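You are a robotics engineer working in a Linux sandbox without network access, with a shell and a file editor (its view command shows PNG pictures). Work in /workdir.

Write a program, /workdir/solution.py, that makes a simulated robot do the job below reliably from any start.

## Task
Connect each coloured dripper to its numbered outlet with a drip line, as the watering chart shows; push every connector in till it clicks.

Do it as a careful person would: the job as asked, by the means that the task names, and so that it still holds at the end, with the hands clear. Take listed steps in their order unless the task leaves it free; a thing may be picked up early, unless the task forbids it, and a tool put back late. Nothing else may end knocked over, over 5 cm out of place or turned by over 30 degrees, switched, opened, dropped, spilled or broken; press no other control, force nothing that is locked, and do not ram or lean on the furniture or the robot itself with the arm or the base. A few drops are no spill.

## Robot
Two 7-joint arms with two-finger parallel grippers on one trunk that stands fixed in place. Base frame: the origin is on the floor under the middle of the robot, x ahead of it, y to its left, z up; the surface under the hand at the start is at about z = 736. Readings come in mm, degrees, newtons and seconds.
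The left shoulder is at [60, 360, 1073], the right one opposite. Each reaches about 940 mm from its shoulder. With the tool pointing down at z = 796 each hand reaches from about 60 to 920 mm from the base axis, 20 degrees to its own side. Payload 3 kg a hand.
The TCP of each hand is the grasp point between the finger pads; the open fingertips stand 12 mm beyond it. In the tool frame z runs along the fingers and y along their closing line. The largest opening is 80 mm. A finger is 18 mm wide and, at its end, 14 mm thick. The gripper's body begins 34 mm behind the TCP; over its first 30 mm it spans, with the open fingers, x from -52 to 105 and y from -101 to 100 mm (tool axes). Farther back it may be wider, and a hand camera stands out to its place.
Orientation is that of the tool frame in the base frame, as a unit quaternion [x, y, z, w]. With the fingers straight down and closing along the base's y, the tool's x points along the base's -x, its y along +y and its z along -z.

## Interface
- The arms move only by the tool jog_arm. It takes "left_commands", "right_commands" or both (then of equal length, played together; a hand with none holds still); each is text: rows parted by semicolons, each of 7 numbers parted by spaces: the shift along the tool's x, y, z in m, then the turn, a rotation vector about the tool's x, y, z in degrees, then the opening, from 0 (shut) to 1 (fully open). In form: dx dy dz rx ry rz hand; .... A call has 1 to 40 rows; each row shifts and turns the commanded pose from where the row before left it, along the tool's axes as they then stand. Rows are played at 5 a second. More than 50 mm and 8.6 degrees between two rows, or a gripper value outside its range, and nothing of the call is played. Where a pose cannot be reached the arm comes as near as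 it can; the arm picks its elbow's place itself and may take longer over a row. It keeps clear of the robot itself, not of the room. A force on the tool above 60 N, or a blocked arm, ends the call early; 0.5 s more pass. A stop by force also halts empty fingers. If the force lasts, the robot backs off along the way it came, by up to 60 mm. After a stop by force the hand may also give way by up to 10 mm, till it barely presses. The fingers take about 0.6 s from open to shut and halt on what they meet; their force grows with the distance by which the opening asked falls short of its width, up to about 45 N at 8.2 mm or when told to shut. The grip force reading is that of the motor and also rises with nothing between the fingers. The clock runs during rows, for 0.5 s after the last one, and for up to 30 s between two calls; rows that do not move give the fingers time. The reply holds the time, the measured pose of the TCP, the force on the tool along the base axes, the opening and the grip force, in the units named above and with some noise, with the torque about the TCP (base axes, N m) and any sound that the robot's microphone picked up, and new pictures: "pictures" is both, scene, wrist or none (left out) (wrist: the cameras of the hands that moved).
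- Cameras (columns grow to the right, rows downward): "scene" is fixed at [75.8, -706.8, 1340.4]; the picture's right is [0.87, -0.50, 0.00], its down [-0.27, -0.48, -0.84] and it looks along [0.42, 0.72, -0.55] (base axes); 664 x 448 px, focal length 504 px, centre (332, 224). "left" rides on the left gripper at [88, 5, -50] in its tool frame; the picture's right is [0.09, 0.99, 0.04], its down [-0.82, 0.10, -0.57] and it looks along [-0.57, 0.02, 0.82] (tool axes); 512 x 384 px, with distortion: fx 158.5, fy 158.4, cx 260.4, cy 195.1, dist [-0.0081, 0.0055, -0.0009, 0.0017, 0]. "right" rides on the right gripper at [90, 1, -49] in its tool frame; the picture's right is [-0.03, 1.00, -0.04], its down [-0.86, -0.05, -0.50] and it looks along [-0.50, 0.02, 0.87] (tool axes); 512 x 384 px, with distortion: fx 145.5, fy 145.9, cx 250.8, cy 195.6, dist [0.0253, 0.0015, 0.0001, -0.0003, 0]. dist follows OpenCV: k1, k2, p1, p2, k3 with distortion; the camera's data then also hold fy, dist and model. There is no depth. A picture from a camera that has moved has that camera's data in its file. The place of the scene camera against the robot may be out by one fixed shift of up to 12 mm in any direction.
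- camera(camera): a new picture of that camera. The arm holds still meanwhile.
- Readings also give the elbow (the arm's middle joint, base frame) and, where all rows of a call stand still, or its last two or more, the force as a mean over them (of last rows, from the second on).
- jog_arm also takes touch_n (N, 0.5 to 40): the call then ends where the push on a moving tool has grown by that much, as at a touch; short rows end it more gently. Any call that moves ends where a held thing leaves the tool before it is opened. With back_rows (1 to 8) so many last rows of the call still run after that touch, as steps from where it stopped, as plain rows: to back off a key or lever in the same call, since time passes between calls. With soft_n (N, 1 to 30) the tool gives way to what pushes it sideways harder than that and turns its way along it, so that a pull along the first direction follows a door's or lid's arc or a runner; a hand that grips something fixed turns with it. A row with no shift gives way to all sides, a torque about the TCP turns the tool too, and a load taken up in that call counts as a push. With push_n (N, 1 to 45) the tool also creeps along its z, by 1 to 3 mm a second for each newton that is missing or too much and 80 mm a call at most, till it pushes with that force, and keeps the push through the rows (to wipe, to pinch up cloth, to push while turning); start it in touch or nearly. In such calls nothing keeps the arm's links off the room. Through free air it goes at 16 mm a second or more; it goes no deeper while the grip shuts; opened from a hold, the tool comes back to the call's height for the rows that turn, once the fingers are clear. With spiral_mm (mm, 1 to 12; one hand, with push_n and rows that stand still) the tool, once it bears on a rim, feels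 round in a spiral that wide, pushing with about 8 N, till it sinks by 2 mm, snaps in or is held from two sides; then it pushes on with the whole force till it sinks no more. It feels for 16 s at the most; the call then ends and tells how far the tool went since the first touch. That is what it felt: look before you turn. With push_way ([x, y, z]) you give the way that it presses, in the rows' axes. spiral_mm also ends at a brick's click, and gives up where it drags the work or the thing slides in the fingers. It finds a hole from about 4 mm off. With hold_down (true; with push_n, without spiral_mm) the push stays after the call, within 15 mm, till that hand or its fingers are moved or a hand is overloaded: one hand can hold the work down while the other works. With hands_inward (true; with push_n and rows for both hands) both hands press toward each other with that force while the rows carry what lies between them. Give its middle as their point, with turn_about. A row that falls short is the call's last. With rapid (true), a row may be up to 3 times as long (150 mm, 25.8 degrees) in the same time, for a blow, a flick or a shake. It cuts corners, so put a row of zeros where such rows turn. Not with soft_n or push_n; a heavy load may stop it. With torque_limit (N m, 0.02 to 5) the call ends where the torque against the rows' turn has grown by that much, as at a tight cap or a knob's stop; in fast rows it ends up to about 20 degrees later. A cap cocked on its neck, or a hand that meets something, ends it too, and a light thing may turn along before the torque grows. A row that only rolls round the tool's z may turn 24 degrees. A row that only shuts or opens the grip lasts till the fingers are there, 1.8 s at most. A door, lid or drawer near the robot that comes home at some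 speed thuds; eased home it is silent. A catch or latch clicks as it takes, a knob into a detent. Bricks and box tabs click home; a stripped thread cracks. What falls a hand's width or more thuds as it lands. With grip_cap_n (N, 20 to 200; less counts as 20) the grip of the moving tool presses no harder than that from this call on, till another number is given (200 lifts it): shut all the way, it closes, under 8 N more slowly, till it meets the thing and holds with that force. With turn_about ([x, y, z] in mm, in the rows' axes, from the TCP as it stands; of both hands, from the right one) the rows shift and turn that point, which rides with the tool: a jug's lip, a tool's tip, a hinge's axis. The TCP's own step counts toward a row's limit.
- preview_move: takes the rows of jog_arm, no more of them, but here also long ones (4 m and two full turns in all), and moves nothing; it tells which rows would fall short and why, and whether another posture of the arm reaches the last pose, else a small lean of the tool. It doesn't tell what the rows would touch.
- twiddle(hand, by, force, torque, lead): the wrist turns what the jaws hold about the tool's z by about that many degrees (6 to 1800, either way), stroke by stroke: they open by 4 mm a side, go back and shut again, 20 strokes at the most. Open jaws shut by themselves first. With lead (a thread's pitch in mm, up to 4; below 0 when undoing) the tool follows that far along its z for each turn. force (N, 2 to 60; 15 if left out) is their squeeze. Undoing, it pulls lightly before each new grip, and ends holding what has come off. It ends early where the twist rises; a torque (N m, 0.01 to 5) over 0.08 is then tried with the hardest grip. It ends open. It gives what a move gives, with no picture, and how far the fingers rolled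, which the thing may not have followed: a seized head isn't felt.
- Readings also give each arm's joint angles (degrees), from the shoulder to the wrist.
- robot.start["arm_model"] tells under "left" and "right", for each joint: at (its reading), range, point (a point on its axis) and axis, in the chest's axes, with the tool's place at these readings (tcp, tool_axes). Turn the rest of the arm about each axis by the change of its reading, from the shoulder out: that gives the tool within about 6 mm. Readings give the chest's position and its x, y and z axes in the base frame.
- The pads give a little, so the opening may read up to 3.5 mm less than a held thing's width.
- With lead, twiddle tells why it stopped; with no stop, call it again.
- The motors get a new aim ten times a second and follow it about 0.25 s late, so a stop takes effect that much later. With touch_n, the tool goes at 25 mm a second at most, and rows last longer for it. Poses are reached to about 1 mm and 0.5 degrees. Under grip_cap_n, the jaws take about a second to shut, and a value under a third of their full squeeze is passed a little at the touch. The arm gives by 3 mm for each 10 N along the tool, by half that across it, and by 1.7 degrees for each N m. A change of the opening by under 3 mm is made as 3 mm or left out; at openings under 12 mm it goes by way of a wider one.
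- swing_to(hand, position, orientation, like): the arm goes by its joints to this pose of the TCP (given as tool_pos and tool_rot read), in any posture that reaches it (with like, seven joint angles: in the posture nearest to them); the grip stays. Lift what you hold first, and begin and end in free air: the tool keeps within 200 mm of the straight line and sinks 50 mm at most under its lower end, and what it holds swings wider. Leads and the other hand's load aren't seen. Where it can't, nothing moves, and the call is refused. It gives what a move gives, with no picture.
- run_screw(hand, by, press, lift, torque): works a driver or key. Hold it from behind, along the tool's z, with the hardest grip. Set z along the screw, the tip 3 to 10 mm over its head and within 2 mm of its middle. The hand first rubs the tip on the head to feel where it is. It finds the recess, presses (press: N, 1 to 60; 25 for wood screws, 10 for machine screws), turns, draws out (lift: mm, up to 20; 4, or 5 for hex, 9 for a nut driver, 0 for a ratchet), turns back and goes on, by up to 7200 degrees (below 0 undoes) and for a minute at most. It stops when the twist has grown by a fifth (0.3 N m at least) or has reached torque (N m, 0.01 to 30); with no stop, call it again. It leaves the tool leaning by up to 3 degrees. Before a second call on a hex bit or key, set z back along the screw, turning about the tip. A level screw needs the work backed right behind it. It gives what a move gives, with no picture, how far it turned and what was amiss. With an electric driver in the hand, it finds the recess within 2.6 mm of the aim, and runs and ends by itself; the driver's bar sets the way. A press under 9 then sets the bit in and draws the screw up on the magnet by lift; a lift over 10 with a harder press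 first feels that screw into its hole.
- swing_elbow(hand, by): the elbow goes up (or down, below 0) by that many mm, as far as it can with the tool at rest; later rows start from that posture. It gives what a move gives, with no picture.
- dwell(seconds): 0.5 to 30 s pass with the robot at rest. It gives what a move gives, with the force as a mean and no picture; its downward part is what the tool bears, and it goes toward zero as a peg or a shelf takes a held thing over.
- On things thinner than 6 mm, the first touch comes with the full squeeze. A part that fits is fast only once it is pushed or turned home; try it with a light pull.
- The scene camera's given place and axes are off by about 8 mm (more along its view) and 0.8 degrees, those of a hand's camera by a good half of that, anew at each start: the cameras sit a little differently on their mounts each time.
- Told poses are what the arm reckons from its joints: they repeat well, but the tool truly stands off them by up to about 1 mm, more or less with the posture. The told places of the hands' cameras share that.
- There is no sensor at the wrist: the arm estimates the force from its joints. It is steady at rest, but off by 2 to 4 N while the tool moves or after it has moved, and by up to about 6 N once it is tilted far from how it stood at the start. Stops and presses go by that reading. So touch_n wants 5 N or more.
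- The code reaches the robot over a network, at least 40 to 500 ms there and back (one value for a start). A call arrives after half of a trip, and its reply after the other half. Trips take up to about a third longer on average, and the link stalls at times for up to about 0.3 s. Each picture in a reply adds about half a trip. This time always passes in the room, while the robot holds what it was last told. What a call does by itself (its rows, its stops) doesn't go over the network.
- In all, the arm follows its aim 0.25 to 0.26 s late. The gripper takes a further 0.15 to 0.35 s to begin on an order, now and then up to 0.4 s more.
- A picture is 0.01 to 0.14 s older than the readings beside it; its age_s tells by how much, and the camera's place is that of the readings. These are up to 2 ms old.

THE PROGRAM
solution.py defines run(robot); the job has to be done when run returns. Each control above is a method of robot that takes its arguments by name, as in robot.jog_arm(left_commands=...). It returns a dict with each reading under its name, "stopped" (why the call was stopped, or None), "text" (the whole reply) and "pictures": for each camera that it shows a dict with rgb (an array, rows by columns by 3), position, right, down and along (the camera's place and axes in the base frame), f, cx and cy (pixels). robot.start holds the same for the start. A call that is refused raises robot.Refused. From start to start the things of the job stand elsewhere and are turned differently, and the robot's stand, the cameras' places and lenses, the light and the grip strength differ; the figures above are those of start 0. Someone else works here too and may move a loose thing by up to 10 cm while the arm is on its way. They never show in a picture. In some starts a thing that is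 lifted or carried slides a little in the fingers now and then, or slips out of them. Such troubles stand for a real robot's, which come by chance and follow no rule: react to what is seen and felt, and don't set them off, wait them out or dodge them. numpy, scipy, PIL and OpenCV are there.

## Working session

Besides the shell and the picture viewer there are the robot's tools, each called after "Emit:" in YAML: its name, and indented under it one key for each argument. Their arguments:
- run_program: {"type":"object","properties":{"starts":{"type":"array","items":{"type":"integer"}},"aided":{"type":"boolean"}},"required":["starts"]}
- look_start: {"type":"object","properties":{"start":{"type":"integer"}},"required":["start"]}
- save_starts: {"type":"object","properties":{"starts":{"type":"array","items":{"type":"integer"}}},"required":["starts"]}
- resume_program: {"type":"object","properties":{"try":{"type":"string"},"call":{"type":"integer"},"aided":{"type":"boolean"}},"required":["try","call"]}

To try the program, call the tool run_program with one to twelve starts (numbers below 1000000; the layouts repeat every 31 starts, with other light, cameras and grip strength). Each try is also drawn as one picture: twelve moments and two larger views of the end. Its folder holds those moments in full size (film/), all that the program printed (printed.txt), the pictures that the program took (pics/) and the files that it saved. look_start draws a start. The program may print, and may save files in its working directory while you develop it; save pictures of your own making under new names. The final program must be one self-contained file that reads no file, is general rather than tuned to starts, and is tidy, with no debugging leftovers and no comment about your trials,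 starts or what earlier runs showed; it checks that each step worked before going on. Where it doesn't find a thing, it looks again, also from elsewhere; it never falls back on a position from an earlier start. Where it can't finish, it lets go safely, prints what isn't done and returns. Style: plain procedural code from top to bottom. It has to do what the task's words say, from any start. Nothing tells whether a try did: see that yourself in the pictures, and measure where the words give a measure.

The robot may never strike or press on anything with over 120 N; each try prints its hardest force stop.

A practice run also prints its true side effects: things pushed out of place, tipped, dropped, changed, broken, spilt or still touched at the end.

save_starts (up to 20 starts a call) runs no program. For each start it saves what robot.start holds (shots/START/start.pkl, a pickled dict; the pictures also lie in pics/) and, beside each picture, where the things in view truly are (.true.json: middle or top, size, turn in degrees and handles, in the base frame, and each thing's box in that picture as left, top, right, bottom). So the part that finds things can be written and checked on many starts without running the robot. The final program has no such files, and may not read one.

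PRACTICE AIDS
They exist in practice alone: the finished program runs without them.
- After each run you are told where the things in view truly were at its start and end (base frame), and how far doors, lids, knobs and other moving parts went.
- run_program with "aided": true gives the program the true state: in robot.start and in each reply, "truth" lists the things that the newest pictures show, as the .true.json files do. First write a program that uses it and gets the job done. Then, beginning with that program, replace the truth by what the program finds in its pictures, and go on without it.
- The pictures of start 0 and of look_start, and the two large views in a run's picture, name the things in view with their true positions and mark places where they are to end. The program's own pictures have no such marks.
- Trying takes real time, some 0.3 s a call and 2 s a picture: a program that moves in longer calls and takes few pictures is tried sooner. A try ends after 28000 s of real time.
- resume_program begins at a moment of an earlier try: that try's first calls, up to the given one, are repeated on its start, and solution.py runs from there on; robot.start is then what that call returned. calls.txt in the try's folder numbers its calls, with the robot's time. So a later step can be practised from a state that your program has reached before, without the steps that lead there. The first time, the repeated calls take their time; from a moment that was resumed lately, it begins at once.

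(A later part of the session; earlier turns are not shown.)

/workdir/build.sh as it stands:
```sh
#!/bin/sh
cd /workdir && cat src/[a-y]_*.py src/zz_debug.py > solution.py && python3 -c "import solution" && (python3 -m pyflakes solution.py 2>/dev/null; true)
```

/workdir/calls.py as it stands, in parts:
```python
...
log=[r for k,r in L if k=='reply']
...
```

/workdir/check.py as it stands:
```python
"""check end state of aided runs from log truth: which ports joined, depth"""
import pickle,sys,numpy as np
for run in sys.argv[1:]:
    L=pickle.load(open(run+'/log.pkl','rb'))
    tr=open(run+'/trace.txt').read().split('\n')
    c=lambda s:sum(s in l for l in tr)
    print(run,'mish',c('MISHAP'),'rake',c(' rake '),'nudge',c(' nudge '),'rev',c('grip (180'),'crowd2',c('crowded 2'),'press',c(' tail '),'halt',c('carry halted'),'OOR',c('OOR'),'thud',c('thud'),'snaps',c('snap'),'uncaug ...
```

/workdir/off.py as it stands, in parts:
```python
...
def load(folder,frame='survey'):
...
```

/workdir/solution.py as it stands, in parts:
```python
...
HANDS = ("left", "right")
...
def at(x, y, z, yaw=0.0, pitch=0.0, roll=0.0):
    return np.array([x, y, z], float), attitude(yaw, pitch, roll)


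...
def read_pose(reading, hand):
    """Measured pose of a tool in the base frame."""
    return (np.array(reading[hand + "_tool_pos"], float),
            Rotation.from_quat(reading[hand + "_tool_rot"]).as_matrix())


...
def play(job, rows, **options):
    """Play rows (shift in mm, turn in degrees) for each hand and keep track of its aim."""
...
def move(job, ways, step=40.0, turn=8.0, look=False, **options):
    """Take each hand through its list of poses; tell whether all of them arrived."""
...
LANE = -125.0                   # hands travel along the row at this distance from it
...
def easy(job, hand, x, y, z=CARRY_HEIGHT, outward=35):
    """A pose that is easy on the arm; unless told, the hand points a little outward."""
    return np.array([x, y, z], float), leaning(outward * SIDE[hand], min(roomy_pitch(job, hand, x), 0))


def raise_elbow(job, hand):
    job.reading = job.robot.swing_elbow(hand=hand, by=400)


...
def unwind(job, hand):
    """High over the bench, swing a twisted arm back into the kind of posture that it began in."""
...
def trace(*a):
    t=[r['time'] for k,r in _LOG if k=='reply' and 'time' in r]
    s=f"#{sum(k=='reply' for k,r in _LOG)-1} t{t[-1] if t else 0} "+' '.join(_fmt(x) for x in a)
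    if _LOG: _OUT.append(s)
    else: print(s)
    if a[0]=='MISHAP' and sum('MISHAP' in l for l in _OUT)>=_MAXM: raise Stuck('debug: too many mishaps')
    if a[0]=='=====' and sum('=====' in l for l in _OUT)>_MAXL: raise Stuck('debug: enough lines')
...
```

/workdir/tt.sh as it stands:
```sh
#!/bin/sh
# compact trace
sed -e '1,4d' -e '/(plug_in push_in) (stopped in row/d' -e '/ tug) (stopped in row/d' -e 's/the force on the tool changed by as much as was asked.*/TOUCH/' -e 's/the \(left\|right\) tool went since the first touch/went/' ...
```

Emit:
run_program:
  starts: [34,42,53,52,33,35]
  aided: true

```text
start 34: the program ran to its end; ended at 1425 s after 591 calls; force stops 1, the hardest at 62 N; side effects: none; picture: runs/019_start34/film.png
truly, at the start (base frame, mm): drip line middle [259.0, 57.0, 741.0]; line connector middle [297.0, 309.0, 746.0], turned -37.0 degrees; line connector middle [283.0, -209.0, 746.0], turned -177.0 degrees; drip line middle [370.0, -65.0, 741.0]; line connector middle [288.0, 172.0, 746.0], turned 38.0 degrees; line connector middle [331.0, -322.0, 746.0], turned 166.0 degrees; drip line middle [451.0, 186.0, 742.0]; line connector middle [393.0, 439.0, 746.0], turned -132.0 degrees; line connector middle [484.0, -80.0, 746.0], turned -5.0 degrees; drip line middle [439.0, -26.0, 742.0]; line connector middle [446.0, 244.0, 747.0], turned -160.0 degrees; line connector middle [436.0, -297.0, 746.0], turned -1.0 degrees; drip line middle [422.0, 72.0, 741.0]; line connector middle [427.0, 342.0, 747.0], turned -70.0 degrees; line connector middle [423.0, -199.0, 746.0], turned 178.0 degrees; potted aster middle [600.0, 145.0, 835.0], turned -47.0 degrees
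truly, at the end (base frame, mm): drip line middle [380.0, 173.0, 754.0]; line connector middle [489.0, 352.0, 778.0], turned -88.0 degrees; line connector middle [497.0, 7.0, 778.0], turned -94.0 degrees; drip line middle [377.0, 82.0, 755.0]; line connector middle [492.0, 252.0, 778.0], turned -88.0 degrees; line connector middle [499.0, -73.0, 778.0], turned -106.0 degrees; drip line middle [373.0, 0.0, 756.0]; line connector middle [494.0, 152.0, 778.0], turned -90.0 degrees; line connector middle [500.0, -113.0, 778.0], turned -88.0 degrees; drip line middle [373.0, -92.0, 756.0]; line connector middle [503.0, -218.0, 778.0], turned -88.0 degrees; line connector middle [496.0, 47.0, 778.0], turned -89.0 degrees; drip line middle [376.0, -182.0, 757.0]; line connector middle [505.0, -318.0, 779.0], turned 97.0 degrees; line connector middle [498.0, -33.0, 778.0], turned 93.0 degrees; potted aster middle [600.0, 363.0, 825.0], turned -64.0 degrees
All five drippers are connected.

start 42: the program ran to its end; ended at 1541 s after 597 calls; force stops 0; side effects: none; picture: runs/019_start42/film.png
truly, at the start (base frame, mm): drip line middle [342.0, 168.0, 745.0]; line connector middle [284.0, 430.0, 750.0], turned -1.0 degrees; line connector middle [356.0, -98.0, 750.0], turned 171.0 degrees; drip line middle [483.0, -35.0, 747.0]; line connector middle [505.0, 225.0, 751.0], turned -43.0 degrees; line connector middle [464.0, -291.0, 750.0], turned 137.0 degrees; drip line middle [380.0, 65.0, 745.0]; line connector middle [327.0, 330.0, 750.0], turned 4.0 degrees; line connector middle [419.0, -202.0, 750.0], turned -178.0 degrees; drip line middle [528.0, -45.0, 746.0]; line connector middle [398.0, 185.0, 751.0], turned -132.0 degrees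; line connector middle [613.0, -299.0, 750.0], turned 20.0 degrees; drip line middle [474.0, 45.0, 745.0]; line connector middle [434.0, 312.0, 750.0], turned 6.0 degrees; line connector middle [534.0, -218.0, 750.0], turned -169.0 degrees; potted aster middle [647.0, 343.0, 830.0], turned -90.0 degrees
truly, at the end (base frame, mm): drip line middle [445.0, 65.0, 759.0]; line connector middle [549.0, 226.0, 782.0], turned -80.0 degrees; line connector middle [590.0, -36.0, 782.0], turned -82.0 degrees; drip line middle [476.0, -121.0, 760.0]; line connector middle [621.0, -238.0, 782.0], turned 99.0 degrees; line connector middle [577.0, 43.0, 782.0], turned -81.0 degrees; drip line middle [434.0, 228.0, 758.0]; line connector middle [518.0, 424.0, 782.0], turned -80.0 degrees; line connector middle [571.0, 83.0, 782.0], turned -87.0 degrees; drip line middle [444.0, 138.0, 759.0]; line connector middle [534.0, 325.0, 782.0], turned 97.0 degrees; line connector middle [584.0, 4.0, 782.0], turned 99.0 degrees; drip line middle [460.0, -34.0, 760.0]; line connector middle [606.0, -140.0, 782.0], turned 96.0 degrees; line connector middle [565.0, 123.0, 782.0], turned -88.0 degrees; potted aster middle [634.0, 448.0, 829.0], turned -93.0 degrees
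red: a connector has slid too far in the fingers
yellow: a connector has slid too far in the fingers
yellow: a connector has slid too far in the fingers
All five drippers are connected.

start 53: the program ran to its end; ended at 1610 s after 583 calls; force stops 0; side effects: none; picture: runs/019_start53/film.png
truly, at the start (base frame, mm): drip line middle [393.0, 230.0, 749.0]; line connector middle [517.0, 417.0, 754.0], turned -75.0 degrees; line connector middle [413.0, -23.0, 754.0], turned -171.0 degrees; drip line middle [497.0, -115.0, 750.0]; line connector middle [601.0, 128.0, 754.0], turned -9.0 degrees; line connector middle [465.0, -377.0, 754.0], turned -172.0 degrees; drip line middle [452.0, 19.0, 749.0]; line connector middle [430.0, 285.0, 754.0], turned 1.0 degrees; line connector middle [401.0, -237.0, 754.0], turned 145.0 degrees; drip line middle [534.0, -23.0, 750.0]; line connector middle [621.0, 230.0, 754.0], turned 152.0 degrees; line connector middle [515.0, -286.0, 754.0], turned 10.0 degrees; drip line middle [552.0, 51.0, 749.0]; line connector middle [538.0, 320.0, 754.0], turned -2.0 degrees; line connector middle [547.0, -218.0, 754.0], turned 175.0 degrees; potted aster middle [652.0, -340.0, 834.0], turned -120.0 degrees
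truly, at the end (base frame, mm): drip line middle [511.0, 189.0, 762.0]; line connector middle [655.0, 341.0, 786.0], turned -99.0 degrees; line connector middle [592.0, 2.0, 786.0], turned -102.0 degrees; drip line middle [468.0, 34.0, 763.0]; line connector middle [619.0, 144.0, 786.0], turned -100.0 degrees; line connector middle [571.0, -116.0, 786.0], turned -102.0 degrees; drip line middle [491.0, 94.0, 763.0]; line connector middle [637.0, 243.0, 786.0], turned -99.0 degrees; line connector middle [578.0, -77.0, 786.0], turned -105.0 degrees; drip line middle [435.0, -160.0, 765.0]; line connector middle [534.0, -318.0, 787.0], turned 89.0 degrees; line connector middle [585.0, -38.0, 786.0], turned -101.0 degrees; drip line middle [449.0, -74.0, 764.0]; line connector middle [552.0, -220.0, 787.0], turned 80.0 degrees; line connector middle [600.0, 41.0, 786.0], turned 83.0 degrees; potted aster middle [763.0, 327.0, 833.0], turned -103.0 degrees
white: a connector is out of reach
All five drippers are connected.

start 52: the program ran to its end; ended at 1358 s after 548 calls; force stops 0; side effects: none; picture: runs/019_start52/film.png
truly, at the start (base frame, mm): drip line middle [440.0, 78.0, 747.0]; line connector middle [535.0, 316.0, 751.0], turned -57.0 degrees; line connector middle [395.0, -187.0, 752.0], turned -172.0 degrees; drip line middle [478.0, -31.0, 749.0]; line connector middle [513.0, 212.0, 752.0], turned -155.0 degrees; line connector middle [361.0, -260.0, 752.0], turned -11.0 degrees; drip line middle [525.0, 81.0, 746.0]; line connector middle [586.0, 345.0, 751.0], turned -13.0 degrees; line connector middle [460.0, -181.0, 751.0], turned 166.0 degrees; drip line middle [567.0, -30.0, 746.0]; line connector middle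 [605.0, 234.0, 751.0], turned 5.0 degrees; line connector middle [531.0, -295.0, 751.0], turned -176.0 degrees; drip line middle [644.0, 86.0, 746.0]; line connector middle [672.0, 352.0, 751.0], turned -21.0 degrees; line connector middle [591.0, -177.0, 751.0], turned 160.0 degrees; potted aster middle [676.0, -354.0, 831.0], turned -114.0 degrees
truly, at the end (base frame, mm): drip line middle [521.0, 20.0, 759.0]; line connector middle [676.0, 127.0, 783.0], turned -101.0 degrees; line connector middle [618.0, -132.0, 783.0], turned -112.0 degrees; drip line middle [547.0, 80.0, 760.0]; line connector middle [698.0, 224.0, 783.0], turned -95.0 degrees; line connector middle [628.0, -93.0, 783.0], turned 80.0 degrees; drip line middle [571.0, 176.0, 760.0]; line connector middle [645.0, -15.0, 783.0], turned -109.0 degrees; drip line middle [500.0, -75.0, 760.0]; line connector middle [596.0, -235.0, 783.0], turned 69.0 degrees; line connector middle [653.0, 24.0, 783.0], turned -108.0 degrees; drip line middle [481.0, -171.0, 762.0]; line connector middle [636.0, -54.0, 783.0], turned -102.0 degrees; line connector middle [574.0, -332.0, 784.0], turned -100.0 degrees; potted aster middle [828.0, 302.0, 830.0], turned -127.0 degrees; baby pumpkin middle [367.0, -742.0, 763.0], turned -103.0 degrees
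All five drippers are connected.

start 33: the program ran to its end; ended at 2009 s after 663 calls; force stops 0; side effects: none; picture: runs/019_start33/film.png
truly, at the start (base frame, mm): drip line middle [494.0, 207.0, 735.0]; line connector middle [407.0, 455.0, 740.0], turned 30.0 degrees; line connector middle [565.0, -44.0, 741.0], turned -149.0 degrees; drip line middle [364.0, 128.0, 735.0]; line connector middle [367.0, 383.0, 740.0], turned -28.0 degrees; line connector middle [448.0, -121.0, 740.0], turned 177.0 degrees; drip line middle [458.0, 164.0, 736.0]; line connector middle [498.0, 424.0, 740.0], turned -37.0 degrees; line connector middle [485.0, -100.0, 740.0], turned -159.0 degrees; drip line middle [502.0, 84.0, 738.0]; line connector middle [413.0, 335.0, 740.0], turned 15.0 degrees; line connector middle [512.0, -180.0, 740.0], turned 167.0 degrees; drip line middle [554.0, 66.0, 735.0]; line connector middle [555.0, 334.0, 740.0], turned 12.0 degrees; line connector middle [583.0, -202.0, 740.0], turned -170.0 degrees; potted aster middle [682.0, 363.0, 820.0], turned -129.0 degrees
truly, at the end (base frame, mm): drip line middle [460.0, 95.0, 747.0]; line connector middle [571.0, 252.0, 772.0], turned -84.0 degrees; line connector middle [598.0, -12.0, 772.0], turned -85.0 degrees; drip line middle [462.0, 165.0, 749.0]; line connector middle [561.0, 352.0, 772.0], turned -84.0 degrees; line connector middle [594.0, 28.0, 772.0], turned -86.0 degrees; drip line middle [458.0, 258.0, 749.0]; line connector middle [551.0, 451.0, 772.0], turned -83.0 degrees; line connector middle [586.0, 108.0, 772.0], turned -85.0 degrees; drip line middle [469.0, -6.0, 748.0]; line connector middle [608.0, -116.0, 772.0], turned 93.0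 degrees; line connector middle [581.0, 148.0, 772.0], turned -91.0 degrees; drip line middle [479.0, -90.0, 751.0]; line connector middle [618.0, -215.0, 772.0], turned -85.0 degrees; line connector middle [589.0, 68.0, 772.0], turned -84.0 degrees; potted aster middle [663.0, 471.0, 819.0], turned -103.0 degrees
red: a connector has slid too far in the fingers
yellow: a connector has slid too far in the fingers
white: a connector has slid too far in the fingers
All five drippers are connected.

start 35: the program ran to its end; ended at 1689 s after 697 calls; force stops 0; side effects: none; picture: runs/019_start35/film.png
truly, at the start (base frame, mm): drip line middle [298.0, 131.0, 747.0]; line connector middle [257.0, 392.0, 751.0], turned -174.0 degrees; line connector middle [431.0, -85.0, 752.0], turned 40.0 degrees; drip line middle [313.0, 17.0, 746.0]; line connector middle [307.0, 287.0, 751.0], turned -1.0 degrees; line connector middle [298.0, -252.0, 751.0], turned 178.0 degrees; drip line middle [470.0, 159.0, 746.0]; line connector middle [410.0, 413.0, 751.0], turned 35.0 degrees; line connector middle [482.0, -106.0, 751.0], turned -159.0 degrees; drip line middle [446.0, -42.0, 746.0]; line connector middle [448.0, 228.0, 751.0], turned 0.0 degrees; line connector middle [438.0, -313.0, 751.0], turned 178.0 degrees; drip line middle [380.0, -2.0, 747.0]; line connector middle [384.0, 249.0, 751.0], turned -43.0 degrees; line connector middle [504.0, -227.0, 752.0], turned -119.0 degrees; potted aster middle [604.0, 174.0, 840.0], turned -49.0 degrees
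truly, at the end (base frame, mm): drip line middle [396.0, -165.0, 762.0]; line connector middle [533.0, -293.0, 783.0], turned 98.0 degrees; line connector middle [508.0, -10.0, 783.0], turned -86.0 degrees; drip line middle [386.0, -78.0, 760.0]; line connector middle [525.0, -194.0, 783.0], turned 94.0 degrees; line connector middle [501.0, 70.0, 783.0], turned 99.0 degrees; drip line middle [378.0, 19.0, 760.0]; line connector middle [492.0, 175.0, 783.0], turned -84.0 degrees; line connector middle [516.0, -89.0, 783.0], turned -87.0 degrees; drip line middle [377.0, 185.0, 759.0]; line connector middle [475.0, 374.0, 783.0], turned -84.0 degrees; line connector middle [505.0, 30.0, 783.0], turned -86.0 degrees; drip line middle [381.0, 93.0, 761.0]; line connector middle [484.0, 274.0, 783.0], turned -85.0 degrees; line connector middle [512.0, -49.0, 783.0], turned -86.0 degrees; potted aster middle [596.0, 392.0, 830.0], turned -102.0 degrees
red: a connector has slid too far in the fingers
yellow: a connector is out of reach
green: a connector has slid too far in the fingers
green: a hand could not bring its connector where it should go
green: a connector has slid too far in the fingers
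All five drippers are connected.
```

```bash
cd /workdir; ls runs/019_start34; python3 check.py runs/019*; for s in 42 33 35; do echo == $s; ./tt.sh runs/019_start$s 130 | grep -E "grasp|in hand|no room|MISHAP|halted|OOR| opening " | grep -B3 MISHAP | cut -c1-130; done; ./tt.sh runs/019_start34 200| grep -B4 -A8 "above"
```

```text
calls.txt
film
film.png
log.pkl
pics
printed.txt
solution.py
trace.txt
runs/019_start33 mish 3 rake 6 nudge 0 rev 0 crowd2 3 press 1 halt 0 OOR 0 thud 0 snaps 10 uncaught 0  t2008.8 real 3552.24 cpu 60.78 pics 202
runs/019_start34 mish 0 rake 4 nudge 0 rev 2 crowd2 4 press 1 halt 0 OOR 2 thud 0 snaps 10 uncaught 0  t1424.5 real 3014.02 cpu 51.64 pics 200
runs/019_start35 mish 5 rake 6 nudge 0 rev 0 crowd2 4 press 0 halt 3 OOR 13 thud 0 snaps 10 uncaught 0  t1689.0 real 3418.79 cpu 64.48 pics 222
runs/019_start42 mish 3 rake 2 nudge 0 rev 0 crowd2 2 press 0 halt 0 OOR 0 thud 0 snaps 10 uncaught 0  t1540.8 real 3281.94 cpu 37.15 pics 176
runs/019_start52 mish 0 rake 7 nudge 0 rev 1 crowd2 2 press 0 halt 0 OOR 0 thud 0 snaps 10 uncaught 0  t1357.8 real 2701.63 cpu 44.46 pics 191
runs/019_start53 mish 1 rake 3 nudge 0 rev 1 crowd2 4 press 3 halt 0 OOR 1 thud 0 snaps 10 uncaught 0  t1610.2 real 2897.71 cpu 47.42 pics 193
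== 42
#81 t197.0 grasp left [-164.7 71.8 7.1 85.2 -2.1 92.4] crowded 0 grip (0 15) (TRUE [-0.3 0.3 -0.2])
#95 t239.9 in hand left [ 0. -0. 0.2] 5.06 1.00 14.70 (TRUE [ 0.5 -0.6 0.2])
#95 t239.9 no room 1.16 0.17 -13.63
#95 t239.9 MISHAP red a connector has slid too far in the fingers
--
#198 t523.4 grasp left [-186.4 28.4 7.4 90.5 -2. 90.9] crowded 0 grip (0 15) (TRUE [-0.4 0.6 -0.5])
#212 t563.5 in hand left [ 0. 0. -1.1] 7.17 1.00 14.50 (TRUE [-0.3 -1.4 0.9])
#212 t563.5 no room 0.49 0.14 -13.45
#212 t563.5 MISHAP yellow a connector has slid too far in the fingers
#239 t651.6 grasp left [-201.7 100. 6.9 73. -3.2 91.5] crowded 0 grip (0 15) (TRUE [-0.5 0.1 0. ])
#253 t690.6 in hand left [ 0. 0. -0.1] 5.39 1.00 14.50 (TRUE [-1.6 -0.6 0.9])
#253 t690.6 no room 0.87 0.16 -14.02
#253 t690.6 MISHAP yellow a connector has slid too far in the fingers
== 33
#94 t282.9 grasp left [-163.8 61.8 7. 72.2 -1.5 92.6] crowded 0 grip (0 15) (TRUE [ 0.3 0.6 -0.1])
#108 t331.9 in hand left [ 0. -0. -0.1] 4.90 1.00 14.80 (TRUE [0.5 0.5 0.2])
#108 t331.9 no room 1.48 0.18 -14.07
#108 t331.9 MISHAP red a connector has slid too far in the fingers
--
#222 t701.1 grasp left [-184.7 41. 7.7 81. 0.4 91.7] crowded 0 grip (0 15) (TRUE [-0. 0.5 0.2])
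#236 t746.9 in hand left [-0. 0. -1.] 10.68 1.00 14.60 (TRUE [ 0.9 0. -0.1])
#236 t746.9 no room 0.00 0.08 -13.66
#236 t746.9 MISHAP yellow a connector has slid too far in the fingers
--
#456 t1447.3 grasp right [-197.3 -352.1 7. -82.5 -2. 91.4] crowded 0 grip (0 15) (TRUE [ 0.3 -0.2 -0. ])
#468 t1484.3 in hand right [ 0. -0. 0.1] 6.20 1.00 14.80 (TRUE [ 0.3 -0.5 -0.1])
#468 t1484.3 no room 1.06 0.16 -13.83
#468 t1484.3 MISHAP white a connector has slid too far in the fingers
== 35
#104 t248.4 grasp left [-122.6 121.1 6.5 87.6 -2.1 90.2] crowded 0 grip (0 15) (TRUE [-0.6 0.3 -0.4])
#118 t290.9 in hand left [0. 0. 0.] 5.71 1.00 15.00 (TRUE [-0.4 -0.5 0.5])
#118 t290.9 no room 0.01 0.16 -13.54
#118 t290.9 MISHAP red a connector has slid too far in the fingers
--
#175 t447.6 in hand right [-0. 0. -0.8] 11.78 1.00 14.70 (TRUE [ 1.9 -0.4 1.3])
#194 t490.6 grasp right [-115.5 -81. 6.4 -61.3 -4.1 91.1] crowded 2 grip (0 15) (TRUE [-0.2 -1.1 -0.3])
#226 t564.7 .. (take grasp) (right hand OOR: row 10 (row 10: joint 1, 7 at its end (1 is at the shoulder); short by 6.0 mm and 6.)
#226 t564.7 MISHAP yellow a connector is out of reach
--
#539 t1374.0 grasp right [-161. -436. 6.5 -79.3 -3. 91.5] crowded 0 grip (0 15) (TRUE [-0.5 -0.4 -0.4])
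#551 t1403.6 in hand right [-0. -0. -1.4] 6.36 1.00 14.70 (TRUE [1. 0. 0.5])
#551 t1403.6 no room 1.26 0.15 -13.10
#551 t1403.6 MISHAP green a connector has slid too far in the fingers
--
#589 t1477.3 carry halted (([-127.5 -379.8 66.6] [-125. -378.8 80. ] [-0.3 0.8 -1. ]))
#592 t1479.9 .. (take carry) (right hand OOR: row 1 (row 1: joint 6, 7 at its end (1 is at the shoulder); short by 5.0 mm and 4.0 
#592 t1479.9 carry halted (([-127.5 -379.8 66.6] [-125. -378.8 80. ] [-0.3 0.8 -0.9]))
#594 t1481.7 MISHAP green a hand could not bring its connector where it should go
--
#629 t1545.0 grasp right [-118.3 -477.2 6.8 -49.5 -2.2 92.3] crowded 0 grip (0 15) (TRUE [ 0.4 -1.1 -0.8])
#641 t1573.8 in hand right [-0. 0. -0.6] 5.22 1.00 14.70 (TRUE [0.8 0.3 0.7])
#641 t1573.8 no room 0.74 0.17 -13.41
#641 t1573.8 MISHAP green a connector has slid too far in the fingers
```

```bash
cd /workdir && grep -n " N" runs/019_start34/trace.txt | cut -c1-330 | head -5; n=$(grep -n " N" runs/019_start34/trace.txt | head -1 | cut -d: -f1); sed -n "$((n-3)),$((n+14))p" runs/019_start34/trace.txt | cut -c1-150; echo; ./tt.sh runs/019_start35 170 | grep -E "OOR|unwound|laid|parked right| down .*\] \[.*\] \[" | cut -c1-150 | tail -42
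```

```text
13:#49 t95.0   ranked ((-52 (0 15) False -171) (-402 None False -49) (-81 (0 15) False -284) (-430 None False -163) (-195 None False -261))
34:#116 t288.3    .. (plug_in push) (the left tool went since the first touch: [11.4, 0.6, -3.0] the left forearm leant on something, up to 18 N heard: snap stopped in row 14 (left hand): it sank and bears again, or is held from two sides; the commanded pos)
46:#145 t344.4   ranked ((-182 None False -49) (-61 (0 15) False -285) (-410 None False -163) (-175 None False -261))
79:#241 t588.9   ranked ((-42 None False -49) (-140 None False -163) (-165 None False -261))
84:#254 t614.4   ranked ((155 None False -56) (-163 None False -254) (-139 None False -159))
#44 t86.2 survey right ([-230 -171    7  -89   90] [-70 -50   8 -94  92] [-185 -285    7 -105   91] [ -90 -163    7  -92   91] [ -80 -261    7  -92   
#44 t86.2 ===== red
#49 t95.0 survey right ([-230 -171    7  -89   90] [-70 -50   7 -94  92] [-185 -285    7 -105   90] [ -90 -164    7  -92   91] [ -80 -261    7  -91   
#49 t95.0   ranked ((-52 (0 15) False -171) (-402 None False -49) (-81 (0 15) False -284) (-430 None False -163) (-195 None False -261))
#52 t105.1 grasp right [-230.1 -171.     7.   -87.6   -1.5   92.6] crowded 0 grip (0 15) (TRUE [-0.1 -1.2  0.4])
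#55 t110.7   down [-0.1  0.2  0.7] [ 0.3  0.8 -0.2] [-76. -27. 138. 164.  60.  13.  90.]
#56 t112.1   shut 14.60 58.90
#59 t121.0 spot [-200.    87.5    4. ] room 44.10 worth 33.15
#73 t178.6 laid right [-153.   10.  136.  166.  -17.   16.   39.]
#75 t182.3 survey left ([-203   85    7   94   88] [-70 -50   7 -92  91] [-217  208    7  128   91] [-57 277   8  83  91])
#75 t182.3   ranked ((-270 (180 0) False 84))
#79 t189.3 survey left ([-106  473    8  137   90] [-57 277   8  83  91] [-75 375   8  82  91] [-216  208    6  129   90] [-203   85    7   92   90] [
#82 t199.3 grasp left [-203.    84.4    6.5   93.4    2.9   91.5] crowded 0 grip (180 0) (TRUE [-0.3 -0.1  1. ])
#85 t205.2   down [-0.1  0.1  0.3] [-0.4  2.2  0.7] [ 23.  25.  19. 149. -48.  11.   3.]
#86 t206.5   shut 14.60 58.90
#87 t209.2 spot [-121.   169.1    4. ] room 32.00 worth 21.77
#96 t229.6 survey left ([-57 277   8  84  91] [-120  170    8   84   90] [-215  209    7  129   91])
#96 t229.6   ranked ((173 (0 15) False 169) (-2020 (180 0) False 208))

#231 t574.0 parked right [ 59. -12. -87. 142. -19. 40. -18.]
#233 t578.5 unwound right [ 4. -32. 2. 142. 1. 70. 0.]
#258 t634.5 down [ 0.2 -0.8 0.3] [ 0.3 1.7 -2.3] [ 85. 37. -48. 152. 70. 18. 45.]
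#276 t706.0 laid right [ 69. 5. -61. 156. 28. 6. 17.]
#284 t723.4 down [ 0.5 -0.8 -0.1] [0.9 0.8 0.2] [102. 39. -50. 146. 55. 25. 79.]
#319 t801.1 parked right [ 54. -7. -81. 142. -11. 39. -24.]
#321 t805.6 unwound right [ 4. -32. 2. 142. 1. 70. 0.]
#346 t856.0 down [0.4 0.1 0. ] [ 0.1 -0. -1.4] [119. 50. -60. 146. 68. 39. 84.]
#364 t926.8 laid right [ 47. 2. -43. 158. 14. 5. 27.]
#372 t944.5 down [-0.1 0.1 0.6] [ 0.6 0.9 -0.2] [118. 55. -63. 146. 77. 45. 83.]
#407 t1022.4 parked right [ 22. -1. -49. 142. -2. 39. -31.]
#418 t1048.7 down [ 0.3 -0.7 0.5] [ 1.7 1.1 -0.5] [-57. -45. 119. 164. 84. 35. 74.]
#437 t1093.4 down [ 0.3 -0. 0.7] [-0.5 -0.2 -1.4] [-117. -33. 138. 156. 87. 10. 14.]
#455 t1163.6 laid right [ 31. 16. 18. 125. -43. 30. 41.]
#474 t1203.3 down [0.3 0.2 0. ] [ 0.2 -0.1 -1.7] [ 27. 22. -29. 156. -39. 2. 114.]
#494 t1248.2 parked right [-10. -1. -17. 142. -1. 39. -32.]
#505 t1272.0 down [-0.3 -0.2 0.3] [-0.9 -0.3 0.4] [-127. -19. 145. 170. 4. -3. 102.]
#523 t1339.6 laid right [-91. -5. 134. 142. -32. 19. 31.]
#542 t1379.8 down [-0.1 -0.5 0.5] [0.8 1.3 0.5] [-155. -24. 140. 162. -34. -8. 97.]
#559 t1422.2 parked right [-68. -1. 41. 142. 1. 38. -32.]
#567 t1438.0 down [ 0.1 -0. -0.1] [ 0.2 -0.4 -0.2] [-137. -28. 141. 165. -33. -24. 51.]
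#583 t1469.5 down [ 0.1 -0.2 -0.5] [ 0.9 -0.8 -2.1] [-144. -37. 130. 155. -62. -30. 68.]
#586 t1474.8 .. (take carry) (right hand OOR: row 3 (row 3: joint 6, 7 at its end (1 is at the shoulder); short by 5.0 mm and 5.0 )
#589 t1477.3 .. (take carry) (right hand OOR: row 1 (row 1: joint 6, 7 at its end (1 is at the shoulder); short by 5.0 mm and 4.0 )
#592 t1479.9 .. (take carry) (right hand OOR: row 1 (row 1: joint 6, 7 at its end (1 is at the shoulder); short by 5.0 mm and 4.0 )
#595 t1482.5 .. (lay_down lower_and_release) (right hand OOR: row 1 (row 1: joint 6, 7 at its end (1 is at the shoulder); short by 1.0 mm and 6.0 )
#596 t1483.3 .. (lay_down lower_and_release) (right hand OOR: row 1 (row 1: joint 6, 7 at its end (1 is at the shoulder); short by 1.0 mm and 6.0 )
#597 t1484.1 .. (lay_down lower_and_release) (right hand OOR: row 1 (row 1: joint 6, 7 at its end (1 is at the shoulder); short by 1.0 mm and 7.0 )
#598 t1486.2 .. (lay_down lower_and_release) (right hand OOR: row 8 (row 8: joint 6, 7 at its end (1 is at the shoulder); short by 2.0 mm and 3.0 )
#599 t1487.1 .. (lay_down lower_and_release) (right hand OOR: row 1 (row 1: joint 7 at its end (1 is at the shoulder); short by 2.0 mm and 4.0 deg)
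#601 t1489.3 .. (park withdraw) (right hand OOR: row 1 (row 1: joint 7 at its end (1 is at the shoulder); short by 36.0 mm and 0.0 de)
#602 t1490.7 .. (park withdraw) (right hand OOR: row 1 (row 1: joint 6, 7 at its end (1 is at the shoulder); short by 10.0 mm and 4.0)
#604 t1492.4 .. (lay_down park) (right hand OOR: row 1 (row 1: joint 6, 7 at its end (1 is at the shoulder); short by 20.0 mm and 4.0)
#605 t1493.3 parked right [-140. -35. 117. 148. -96. -33. 119.]
#606 t1494.1 .. (park unwind) (right hand OOR: row 1 (row 1: joint 6, 7 at its end (1 is at the shoulder); short by 30.0 mm and 3.0)
#607 t1498.9 unwound right [ 4. -32. 2. 142. 1. 70. 0.]
#616 t1516.5 down [0.4 0.4 0.5] [ 1. 0.5 -0.9] [ -59. 24. 36. 153. -115. 16. 118.]
#632 t1551.1 down [-0. -0.2 0.4] [ 0.6 -0.2 0.2] [-55. 26. 25. 146. -98. 13. 108.]
#649 t1591.2 parked right [-40. -1. 13. 142. 0. 38. -32.]
#657 t1606.7 down [-0.2 0. -0.2] [ 0.5 0.6 -0.2] [-137. -29. 142. 165. -29. -26. 47.]
#677 t1658.2 parked right [-69. -1. 42. 142. 1. 39. -33.]
#697 t1689.0 parked right [-40. -1. 13. 142. 0. 39. -32.]
```

```bash
cd /workdir && grep -c "leant\|struck\|bump" runs/01[3-9]*/trace.txt | grep -v ":0"; grep -h "   \.\. " runs/01[3-9]*/trace.txt | sed -e 's/^.*\.\. ([a-z_ ]*) //' -e 's/[-0-9.]\+/N/g' -e 's/left\|right/H/g' | grep -v "OOR\|went since" | cut -c1-150 | sort | uniq -c | sort -rn | head; python3 calls.py runs/019_start34 99 120 j | cut -c1-200; grep -n "stopped" runs/019_start34/trace.txt | grep -v "as much as was asked\|sank" | cut -c1-250
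```

```text
runs/019_start34/trace.txt:1
    163 (stopped in row N (H hand): the force on the tool changed by as much as was asked; the commanded )
     46 (stopped in row N (H hand): the force on the tool changed by as much as was asked; the commanded)
     40 (stopped in row N (H hand): the force on the tool changed by as much as was asked; the commanded p)
     25 (heard: snap)
      2 (heard: snap stopped in row N (H hand): the force on the tool changed by as much as was asked; the commanded )
      1 (stopped in row N (H hand): the held thing H the tool; the commanded pose is now the measured )
      1 (stopped in row N (H hand): the force on the tool passed its limit at N N (the readings are fro)
      1 (heard: thud, thud)
99 239.3 grasp l 15 t [-120.5  165.7   59.4] [83.4 14.6  0.1] err [-0.1 -0.2  0.1] 0.2 F [-0.3  3.   1.6] o 79.6  [118  46 -66 146  55  40  89]
100 241.7 grasp l 6 t [-121.   165.9   45.6] [83.3 14.  -0.2] err [-0.4  0.2  0.8] 0.2 F [-0.8  2.2 -0.5] o 24.1  [115  46 -63 146  58  38  87]
101 243.2 grasp l 5 t7 [-120.5  165.4   26.7] [83.3 14.  -0.2] err [ 0.3 -0.4 -0.5] 0.1 F [-0.6  3.1  0.8] o 24.1  [112  47 -58 144  60  36  86]
102 245.0 grasp l 6 t6 [-121.1  165.6   15.1] [83.5 14.  -0.2] err [-0.5  0.   0.3] 0.2 F [0.2 1.7 1.1] o 24.1  [110  48 -56 144  62  35  85]
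103 246.2 set_fingers l 2 t [-121.   165.7   15.1] [83.4 14.1  0.3] err [0.1 0.1 0. ] 0.5 F [-1.   2.9  0.9] o 14.4  [110  48 -56 143  61  35  85]
104 248.7 carry l 5 t13 [-120.8  166.    60. ] [83.4 14.1  0.3] err [-0.2  0.3 -0.1] 0.1 F [ 0.6  3.2 -1.1] o 14.4  [117  44 -66 146  54  39  89]
105 251.3 carry l 10 t13 [-125.2  170.4   80.1] [35.  -1.1  0.4] err [-0.2  0.4  0.1] 0.6 F [-1.   1.9  0.1] o 14.3  [108  23 -64 153  53  27  33]
106 252.4 raise_elbow l 0 t [-125.   170.5   80.1] [35.  -1.1  0.4] err [0.2 0.1 0. ] 0.0 F [0.6 2.5 0.5] o 14.3  [ 96  15 -54 155  39  21  43]
107 254.4 carry l 3 t13 [-124.6  185.2  105.5] [35.  -1.1  0.4] err [ 0.3 -0.3  0.5] 0.2 F [-1.   1.9 -1.6] o 14.3  [110   7 -73 158  21  22  54]
108 258.7 tug l 34 t6 [-125.2  211.7  105.8] [35.1 -1.1  0.8] err [ -0.4 -28.5   0.7] 0.3 F [-1.3 -2.7  0.2] o 14.3 STOP [123   4 -91 161  14  21  56]
109 259.9 tug l 3 t [-125.2  186.5  103.7] [35.1 -1.1  0.8] err [-0.2  1.4 -1.3] 0.1 F [-1.1  2.2  0.2] o 14.3  [108   7 -71 158  20  22  55]
110 269.3 carry l 16 t13 [-124.6  384.1  104. ] [35.1 -1.1  0.8] err [ 0.6 -0.9 -0.5] 0.0 F [-0.3  0.6 -0.3] o 14.3  [ 131   11 -121  169   28   20   19]
110 269.3 carry r 16 t13 [-124.7  -89.3  106.3] [-35.    0.    0.3] err [-0.1  0.2  0.5] 0.1 F [-0.3  0.1 -0.2] o 14.6  [-104   -5  142  156    9   20   63]
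111 272.6 carry r 6 t13 [-94.9 -40.1  80.7] [-35.    0.    0.3] err [-0.1 -0.1 -0.1] 0.1 F [-0.1 -0.5  0. ] o 14.6  [-99 -19 143 144  30  23  51]
112 276.5 carry l 8 t13 [-48.6 384.4  82.5] [ 0.1 14.9 -0.1] err [0.9 0.4 0.3] 0.3 F [-0.5  2.2  0.3] o 14.4  [ 124  -16 -138  154  -90    7   74]
114 278.2 carry l 3 t9 [-37.6 384.3  68.1] [-0.3 18.8 -0.1] err [-0.8 -0.1  0.5] 0.3 F [-0.6  1.5 -1.3] o 14.4  [ 122  -23 -135  149 -111   11   92]
115 279.7 carry l 3 t9 [-33.3 384.1  49.7] [-0.3 18.8 -0.1] err [ 0.2 -0.2 -0.2] 0.1 F [-1.2  3.3 -0.2] o 14.4  [ 121  -28 -136  147 -115   14   94]
116 288.3 push l 14 t [-15.3 384.1  46.8] [ 0.  15.6 -0.4] err [18.  -0.  -2.9] 3.2 F [-4.   2.4 -1. ] o 14.4 STOP [ 122  -31 -136  145 -102   16   80]
117 289.6 set_fingers l 2 t [-14.5 384.3  46.5] [ 0.  15.6 -0.4] err [ 0.8  0.2 -0.3] 0.0 F [-0.9  1.6 -1.8] o 24.4  [ 122  -31 -136  145 -102   16   80]
118 291.6 let_go l 7 t [-49.1 384.2 115.6] [ 0.  15.6 -0.4] err [-0.  -0.1 -0.8] 0.0 F [-1.2  3.3  0.2] o 24.4  [ 106   -7 -118  160  -66    3   53]
119 293.3 look_from l 5 t [-49.8 383.9 115. ] [ -0.1 -15.1   0. ] err [ 0.  -0.4  0.4] 0.2 F [-0.9  2.6  0.5] o 80.0  [ 103  -23 -106  146  -30   48   24]
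120 294.8 withdraw l 4 t [-124.4  384.1  115.2] [ -0.1 -14.9   0. ] err [0.5 0.1 0.1] 0.1 F [-1.1  1.5 -0.5] o 80.0  [ 75 -21 -81 160 -31  44  25]
114:#349 t866.5    .. (plug_in push) (the left tool went since the first touch: [11.3, -1.4, -3.6] heard: snap stopped in row 14 (left hand): the force on the tool passed its limit at 62 N (the readings are from)
```

```bash
cd /workdir && cat > elb.py <<'E'
import pickle,sys,numpy as np
np.set_printoptions(precision=0,suppress=True)
for run in sys.argv[1:]:
    L=pickle.load(open(run+'/log.pkl','rb'))
    m=[r[1] for k,r in L if k=='mark'][-1]; R=[r for k,r in L if k=='reply']
    out=[]
    for h in ('left','right'):
        E=np.array([np.r_[n,(np.array(r[h+'_elbow'])-m['origin'])@m['axes']] for n,r in enumerate(R) if h+'_elbow' in r])
        s=1 if h=='left' else -1
        out+=[h[0],'out',E[(s*E[:,2]).argmax()],'low',E[E[:,3].argmin()]]
        if h=='left' and '34' in run: print(E[(E[:,0]>109)&(E[:,0]<118)])
    print(run[5:],int(m['origin'][0]),'sh',(np.array([60,360,1073])-m['origin'])@m['axes'],*out)
E
python3 elb.py runs/018* runs/019*; ls runs/019_start34/film
```

```text
018_start39 643 sh [-670.  277.  326.] l out [   9. -454.  349.  560.] low [  75. -399.  150.  458.] r out [ 142. -553. -681.  516.] low [  55. -639. -147.  430.]
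018_start43 594 sh [-497.  386.  336.] l out [  17. -507.  451.  656.] low [ 107. -541.  100.  488.] r out [ 381. -509. -508.  603.] low [ 374. -283. -423.  458.]
018_start56 586 sh [-485.  394.  339.] l out [  17. -495.  467.  657.] low [ 164. -543.  126.  516.] r out [ 123. -543. -577.  540.] low [ 119. -244. -368.  356.]
018_start91 590 sh [-604.  313.  327.] l out [   9. -412.  353.  589.] low [  94. -565.   28.  481.] r out [ 344. -495. -658.  515.] low [ 501. -570.  -89.  282.]
019_start33 599 sh [-508.  343.  340.] l out [ 243. -474.  428.  653.] low [ 266. -485.   57.  494.] r out [ 300. -527. -601.  569.] low [ 293. -262. -416.  400.]
[[ 110. -400.  341.  652.]
 [ 111. -400.  341.  652.]
 [ 112. -312.  489.  621.]
 [ 114. -296.  520.  602.]
 [ 115. -283.  540.  585.]
 [ 116. -276.  548.  577.]
 [ 117. -276.  548.  575.]]
019_start34 509 sh [-440.  402.  334.] l out [ 116. -276.  548.  577.] low [ 102. -473.  128.  510.] r out [ 408. -569. -589.  480.] low [ 408. -569. -589.  480.]
019_start35 520 sh [-427.  407.  328.] l out [ 393. -474.  477.  643.] low [ 107. -520.  122.  458.] r out [ 516. -665. -536.  486.] low [ 213. -218. -431.  466.]
019_start42 589 sh [-475.  391.  330.] l out [ 260. -473.  542.  619.] low [ 201. -538.  112.  489.] r out [ 389. -513. -502.  592.] low [ 382. -297. -414.  456.]
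019_start52 646 sh [-663.  281.  329.] l out [ 455. -594.  406.  623.] low [ 153. -518.   -1.  410.] r out [ 314. -537. -678.  530.] low [ 200. -591. -131.  452.]
019_start53 597 sh [-601.  295.  326.] l out [   9. -411.  342.  588.] low [  81. -572.   -8.  445.] r out [ 380. -498. -693.  493.] low [ 127. -554. -113.  424.]
00_0s.png
01_42s.png
02_92s.png
03_140s.png
04_230s.png
05_321s.png
06_496s.png
07_681s.png
08_845s.png
09_991s.png
10_1238s.png
11_1425s.png
```

View /workdir/runs/019_start34/film.png

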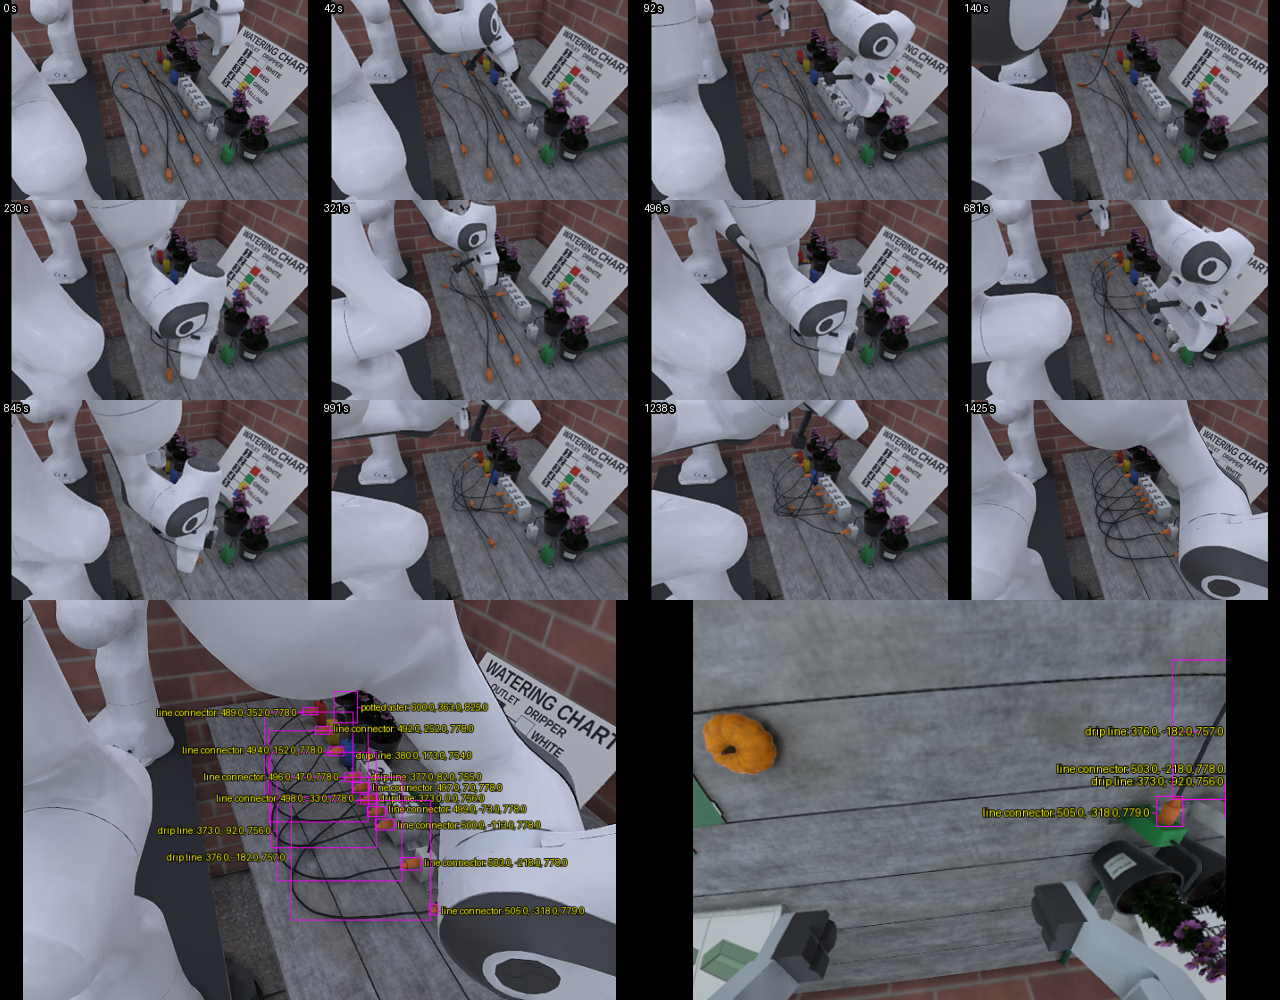

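```bash
cd /workdir && python3 - <<'E'
import pickle,numpy as np
L=pickle.load(open('runs/019_start34/log.pkl','rb'))
m=[r[1] for k,r in L if k=='mark'][-1]
open('exp/elbow.py','w').write(f'''

def _run(robot):
    job = SimpleNamespace(robot=robot, reading=dict(robot.start, pictures={{}}), origin=np.array({m['origin'].tolist()}), axes=np.array({m['axes'].tolist()}),
        aim={{h: read_pose(robot.start, h) for h in HANDS}}, opening=dict.fromkeys(HANDS, 20), clicks=0,limit={{'left':460,'right':-630}})
    h='left'
    def E():
        return int(((np.array(job.reading['left_elbow'])-job.origin)@job.axes)[1])
    def go(p): move(job,{{h:[p]}},step=15,turn=6); return E()
    def up(): raise_elbow(job,h); return 'u%d'%E()
    for y in (385,285):
      for var in ('plain','raise','r+','r-','r+small','ahead'):
        unwind(job,h)
        move(job,{{h:[easy(job,h,LANE,186,104)]}}); raise_elbow(job,h)
        o=[go(easy(job,h,LANE+30*(var=='ahead'),y-100*(var=='ahead'),104))]
        if var[0:2] in ('r+','r-'): o+=[go(at(-55,y,100,0,18,{{'r+':15,'r-':-15,'r+small':7}}[var]))]
        o+=[go(at(-49,y,83,0,18))]
        if var=='raise': o+=[up()]
        if E()<510:
            o+=[go(at(-38,y,68,0,19))]
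        if E()<510:
            o+=[go(at(-33,y,50,0,19))]
            play(job,{{h:[np.zeros(6)]*14}}); o+=[E(),go(at(-20,y,50,0,16))]
        trace('VAR',y,var,o,np.round(job.reading['left_joint angles']))
        go(at(-55,y,115,0,10))
''')
E
./build.sh; cat exp/elbow.py >> solution.py; python3 calls.py runs/019_start42 252 263 j | cut -c1-200;  python3 calls.py runs/019_start34 346 350 j | cut -c1-200; grep -B3 -A12 "left the tool" runs/01[3-9]*/trace.txt | cut -c1-200
```

```text
252 690.6 carry l 8 t13 [-50.  286.3  81.9] [-0.2 15.1  0. ] err [-0.1  0.3  0.6] 0.5 F [ 1.3  0.7 -0.5] o 14.5  [ 27  13 -19 157   8  -4  11]
254 695.2 lower_and_release l 11 t8 [-139.7  286.2   62.7] [75.1  0.2  0.1] err [ 0.2 -0.4  0.9] 0.4 F [ 1.9  0.3 -0.5] o 14.5  [ 60  10 -43 162  34  12  68]
255 698.1 lower_and_release l 12 t8 [-140.   286.2   21.2] [75.  -0.3  0.2] err [-0.2 -0.1 -1.2] 0.4 F [1.  0.7 0.6] o 14.5  [ 44  20 -23 157  58   9  49]
256 699.5 set_fingers l 2 t [-139.9  286.2   21.2] [75.  -0.3  0.2] err [ 0.1 -0.   0. ] 0.0 F [0.9 0.6 0.6] o 24.4  [ 44  20 -23 156  58   9  49]
257 701.5 withdraw l 5 t [-125.2  286.4  115.4] [75.  -0.3  0.2] err [-0.3  0.1  0.6] 0.0 F [ 0.5  1.5 -1. ] o 24.4  [ 70  -8 -66 162 -19  23 105]
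258 704.3 withdraw l 11 t [-100.2  286.1  129.7] [-0.1 -0.1 -0.1] err [-0.1 -0.2 -0.5] 0.1 F [ 0.7  1.  -0.8] o 80.0  [ 84 -16 -83 157 -33  29  39]
259 705.2 raise_elbow l 0 t [-100.2  286.2  129.6] [ 0.  -0.1 -0.1] err [ 0.   0.1 -0.1] 0.1 F [0.1 1.8 0.4] o 80.0  [ 81 -13 -80 157 -27  28  35]
260 706.8 park l 5 t [-89.6 391.3 190.2] [0.  0.4 0.1] err [ 0.6 -0.4  0.6] 0.4 F [ 1.2  1.4 -1.9] o 80.0  [ 52 -30 -66 155 -40  46  29]
261 708.5 raise_elbow l 0 t [-89.7 390.8 190.5] [-0.1  0.4  0.1] err [-0.1 -0.5  0.3] 0.1 F [ 1.4  1.1 -0.8] o 80.0  [ 13 -16 -24 158 -10  37   8]
262 716.6 carry r 14 t13 [ -75.8 -126.5  262.7] [-0.2 31.  -0.2] err [ 0.9  0.5 -0. ] 0.5 F [-2.8  1.5 -2. ] o 14.7  [ 47  -3 -20 142 -43  16  58]
263 717.5 raise_elbow r 0 t [ -75.8 -126.5  262.7] [-0.2 31.  -0.2] err [0. 0. 0.] 0.0 F [-2.9  1.7 -2.1] o 14.7  [ 47  -3 -20 142 -43  16  58]
347 854.3 carry l 3 t9 [-38.  184.3  67. ] [ 0.3 21.6  0. ] err [-0.2 -0.5 -0.7] 0.3 F [-1.2  2.5 -0.7] o 14.6  [ 70  25 -43 153 -27 -11  61]
348 855.8 carry l 3 t9 [-33.9 185.2  49.1] [-0.2 21.5  0. ] err [-0.1  0.7 -0.1] 0.4 F [-0.5  1.4  0.1] o 14.6  [ 67  29 -40 151 -27 -14  62]
349 866.5 push l 14 t [-15.5 183.6  45.4] [-0.2 17.8  0.2] err [18.4 -1.6 -3.7] 3.6 F [-5.   3.2  0.7] o 14.6 STOP [ 52  26 -28 147 -30  -7  59]
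350 867.7 set_fingers l 2 t [-15.1 183.7  44.7] [-0.3 18.3 -0.1] err [ 0.4  0.1 -0.7] 0.5 F [-1.6  2.  -1.6] o 24.6  [ 53  27 -29 147 -30  -8  60]
runs/015_start44/trace.txt-#434 t1153.9 pulled [-12.2 -80.1  43.6] True
runs/015_start44/trace.txt-#435 t1157.4 pushed [-12.  -80.1  43.7] [-45.4  -8.5  15.3] 15.00
runs/015_start44/trace.txt-#438 t1163.8 seen in 5 [-6.3 -0.3 -0.1] 0.88 (TRUE [ 2.4  0.3 -2.1])
runs/015_start44/trace.txt:#442 t1171.4    .. (make_sure press_home) (stopped in row 2 (right hand): the held thing left the tool; the commanded pose is now the measured )
runs/015_start44/trace.txt-#443 t1174.9 pushed [-40.5 -76.3  49.6] [-44.   -0.2   9.3] 0.00
runs/015_start44/trace.txt-#446 t1181.2 seen in 5 [-6.4 -0.2 -0.1] 0.88 (TRUE [ 2.4  0.2 -3.1])
runs/015_start44/trace.txt-#452 t1193.2 seen in 5 [-6.2 -0.2 -0.1] 0.89 (TRUE [ 2.2  0.2 -3.1])
runs/015_start44/trace.txt-#457 t1201.9 parked right [ -4.  12. -14. 128.   5.  41. -31.]
runs/015_start44/trace.txt-#457 t1201.9 ===== white
runs/015_start44/trace.txt-#462 t1210.5 survey right ([-104 -168    8  -63   90] [ -55 -380    8  -79   90] [-44 155   8  96  91])
runs/015_start44/trace.txt-#462 t1210.5   ranked ((84 r None -167) (-108 r 15 -380) (-364 r None 155))
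runs/015_start44/trace.txt-#462 t1210.5 rake right [-104.4 -167.7    7.8] -62.57 at -101.70 -134.68 room 9.00
runs/015_start44/trace.txt-#465 t1219.3   down 1.15 [-2.6 -2.7  3.1]
runs/015_start44/trace.txt-#475 t1236.5 survey right ([ -55 -380    8  -78   90] [-147 -181    8  -72   90])
runs/015_start44/trace.txt-#475 t1236.5   ranked ((-108 r 15 -380) (180 r 15 -181))
runs/015_start44/trace.txt-#478 t1245.0 grasp right [-146.7 -182.3    9.2  -71.1    0.5   90.7] crowded 0 pitch 15 (TRUE [ 0.2 -0.  -0. ])
```

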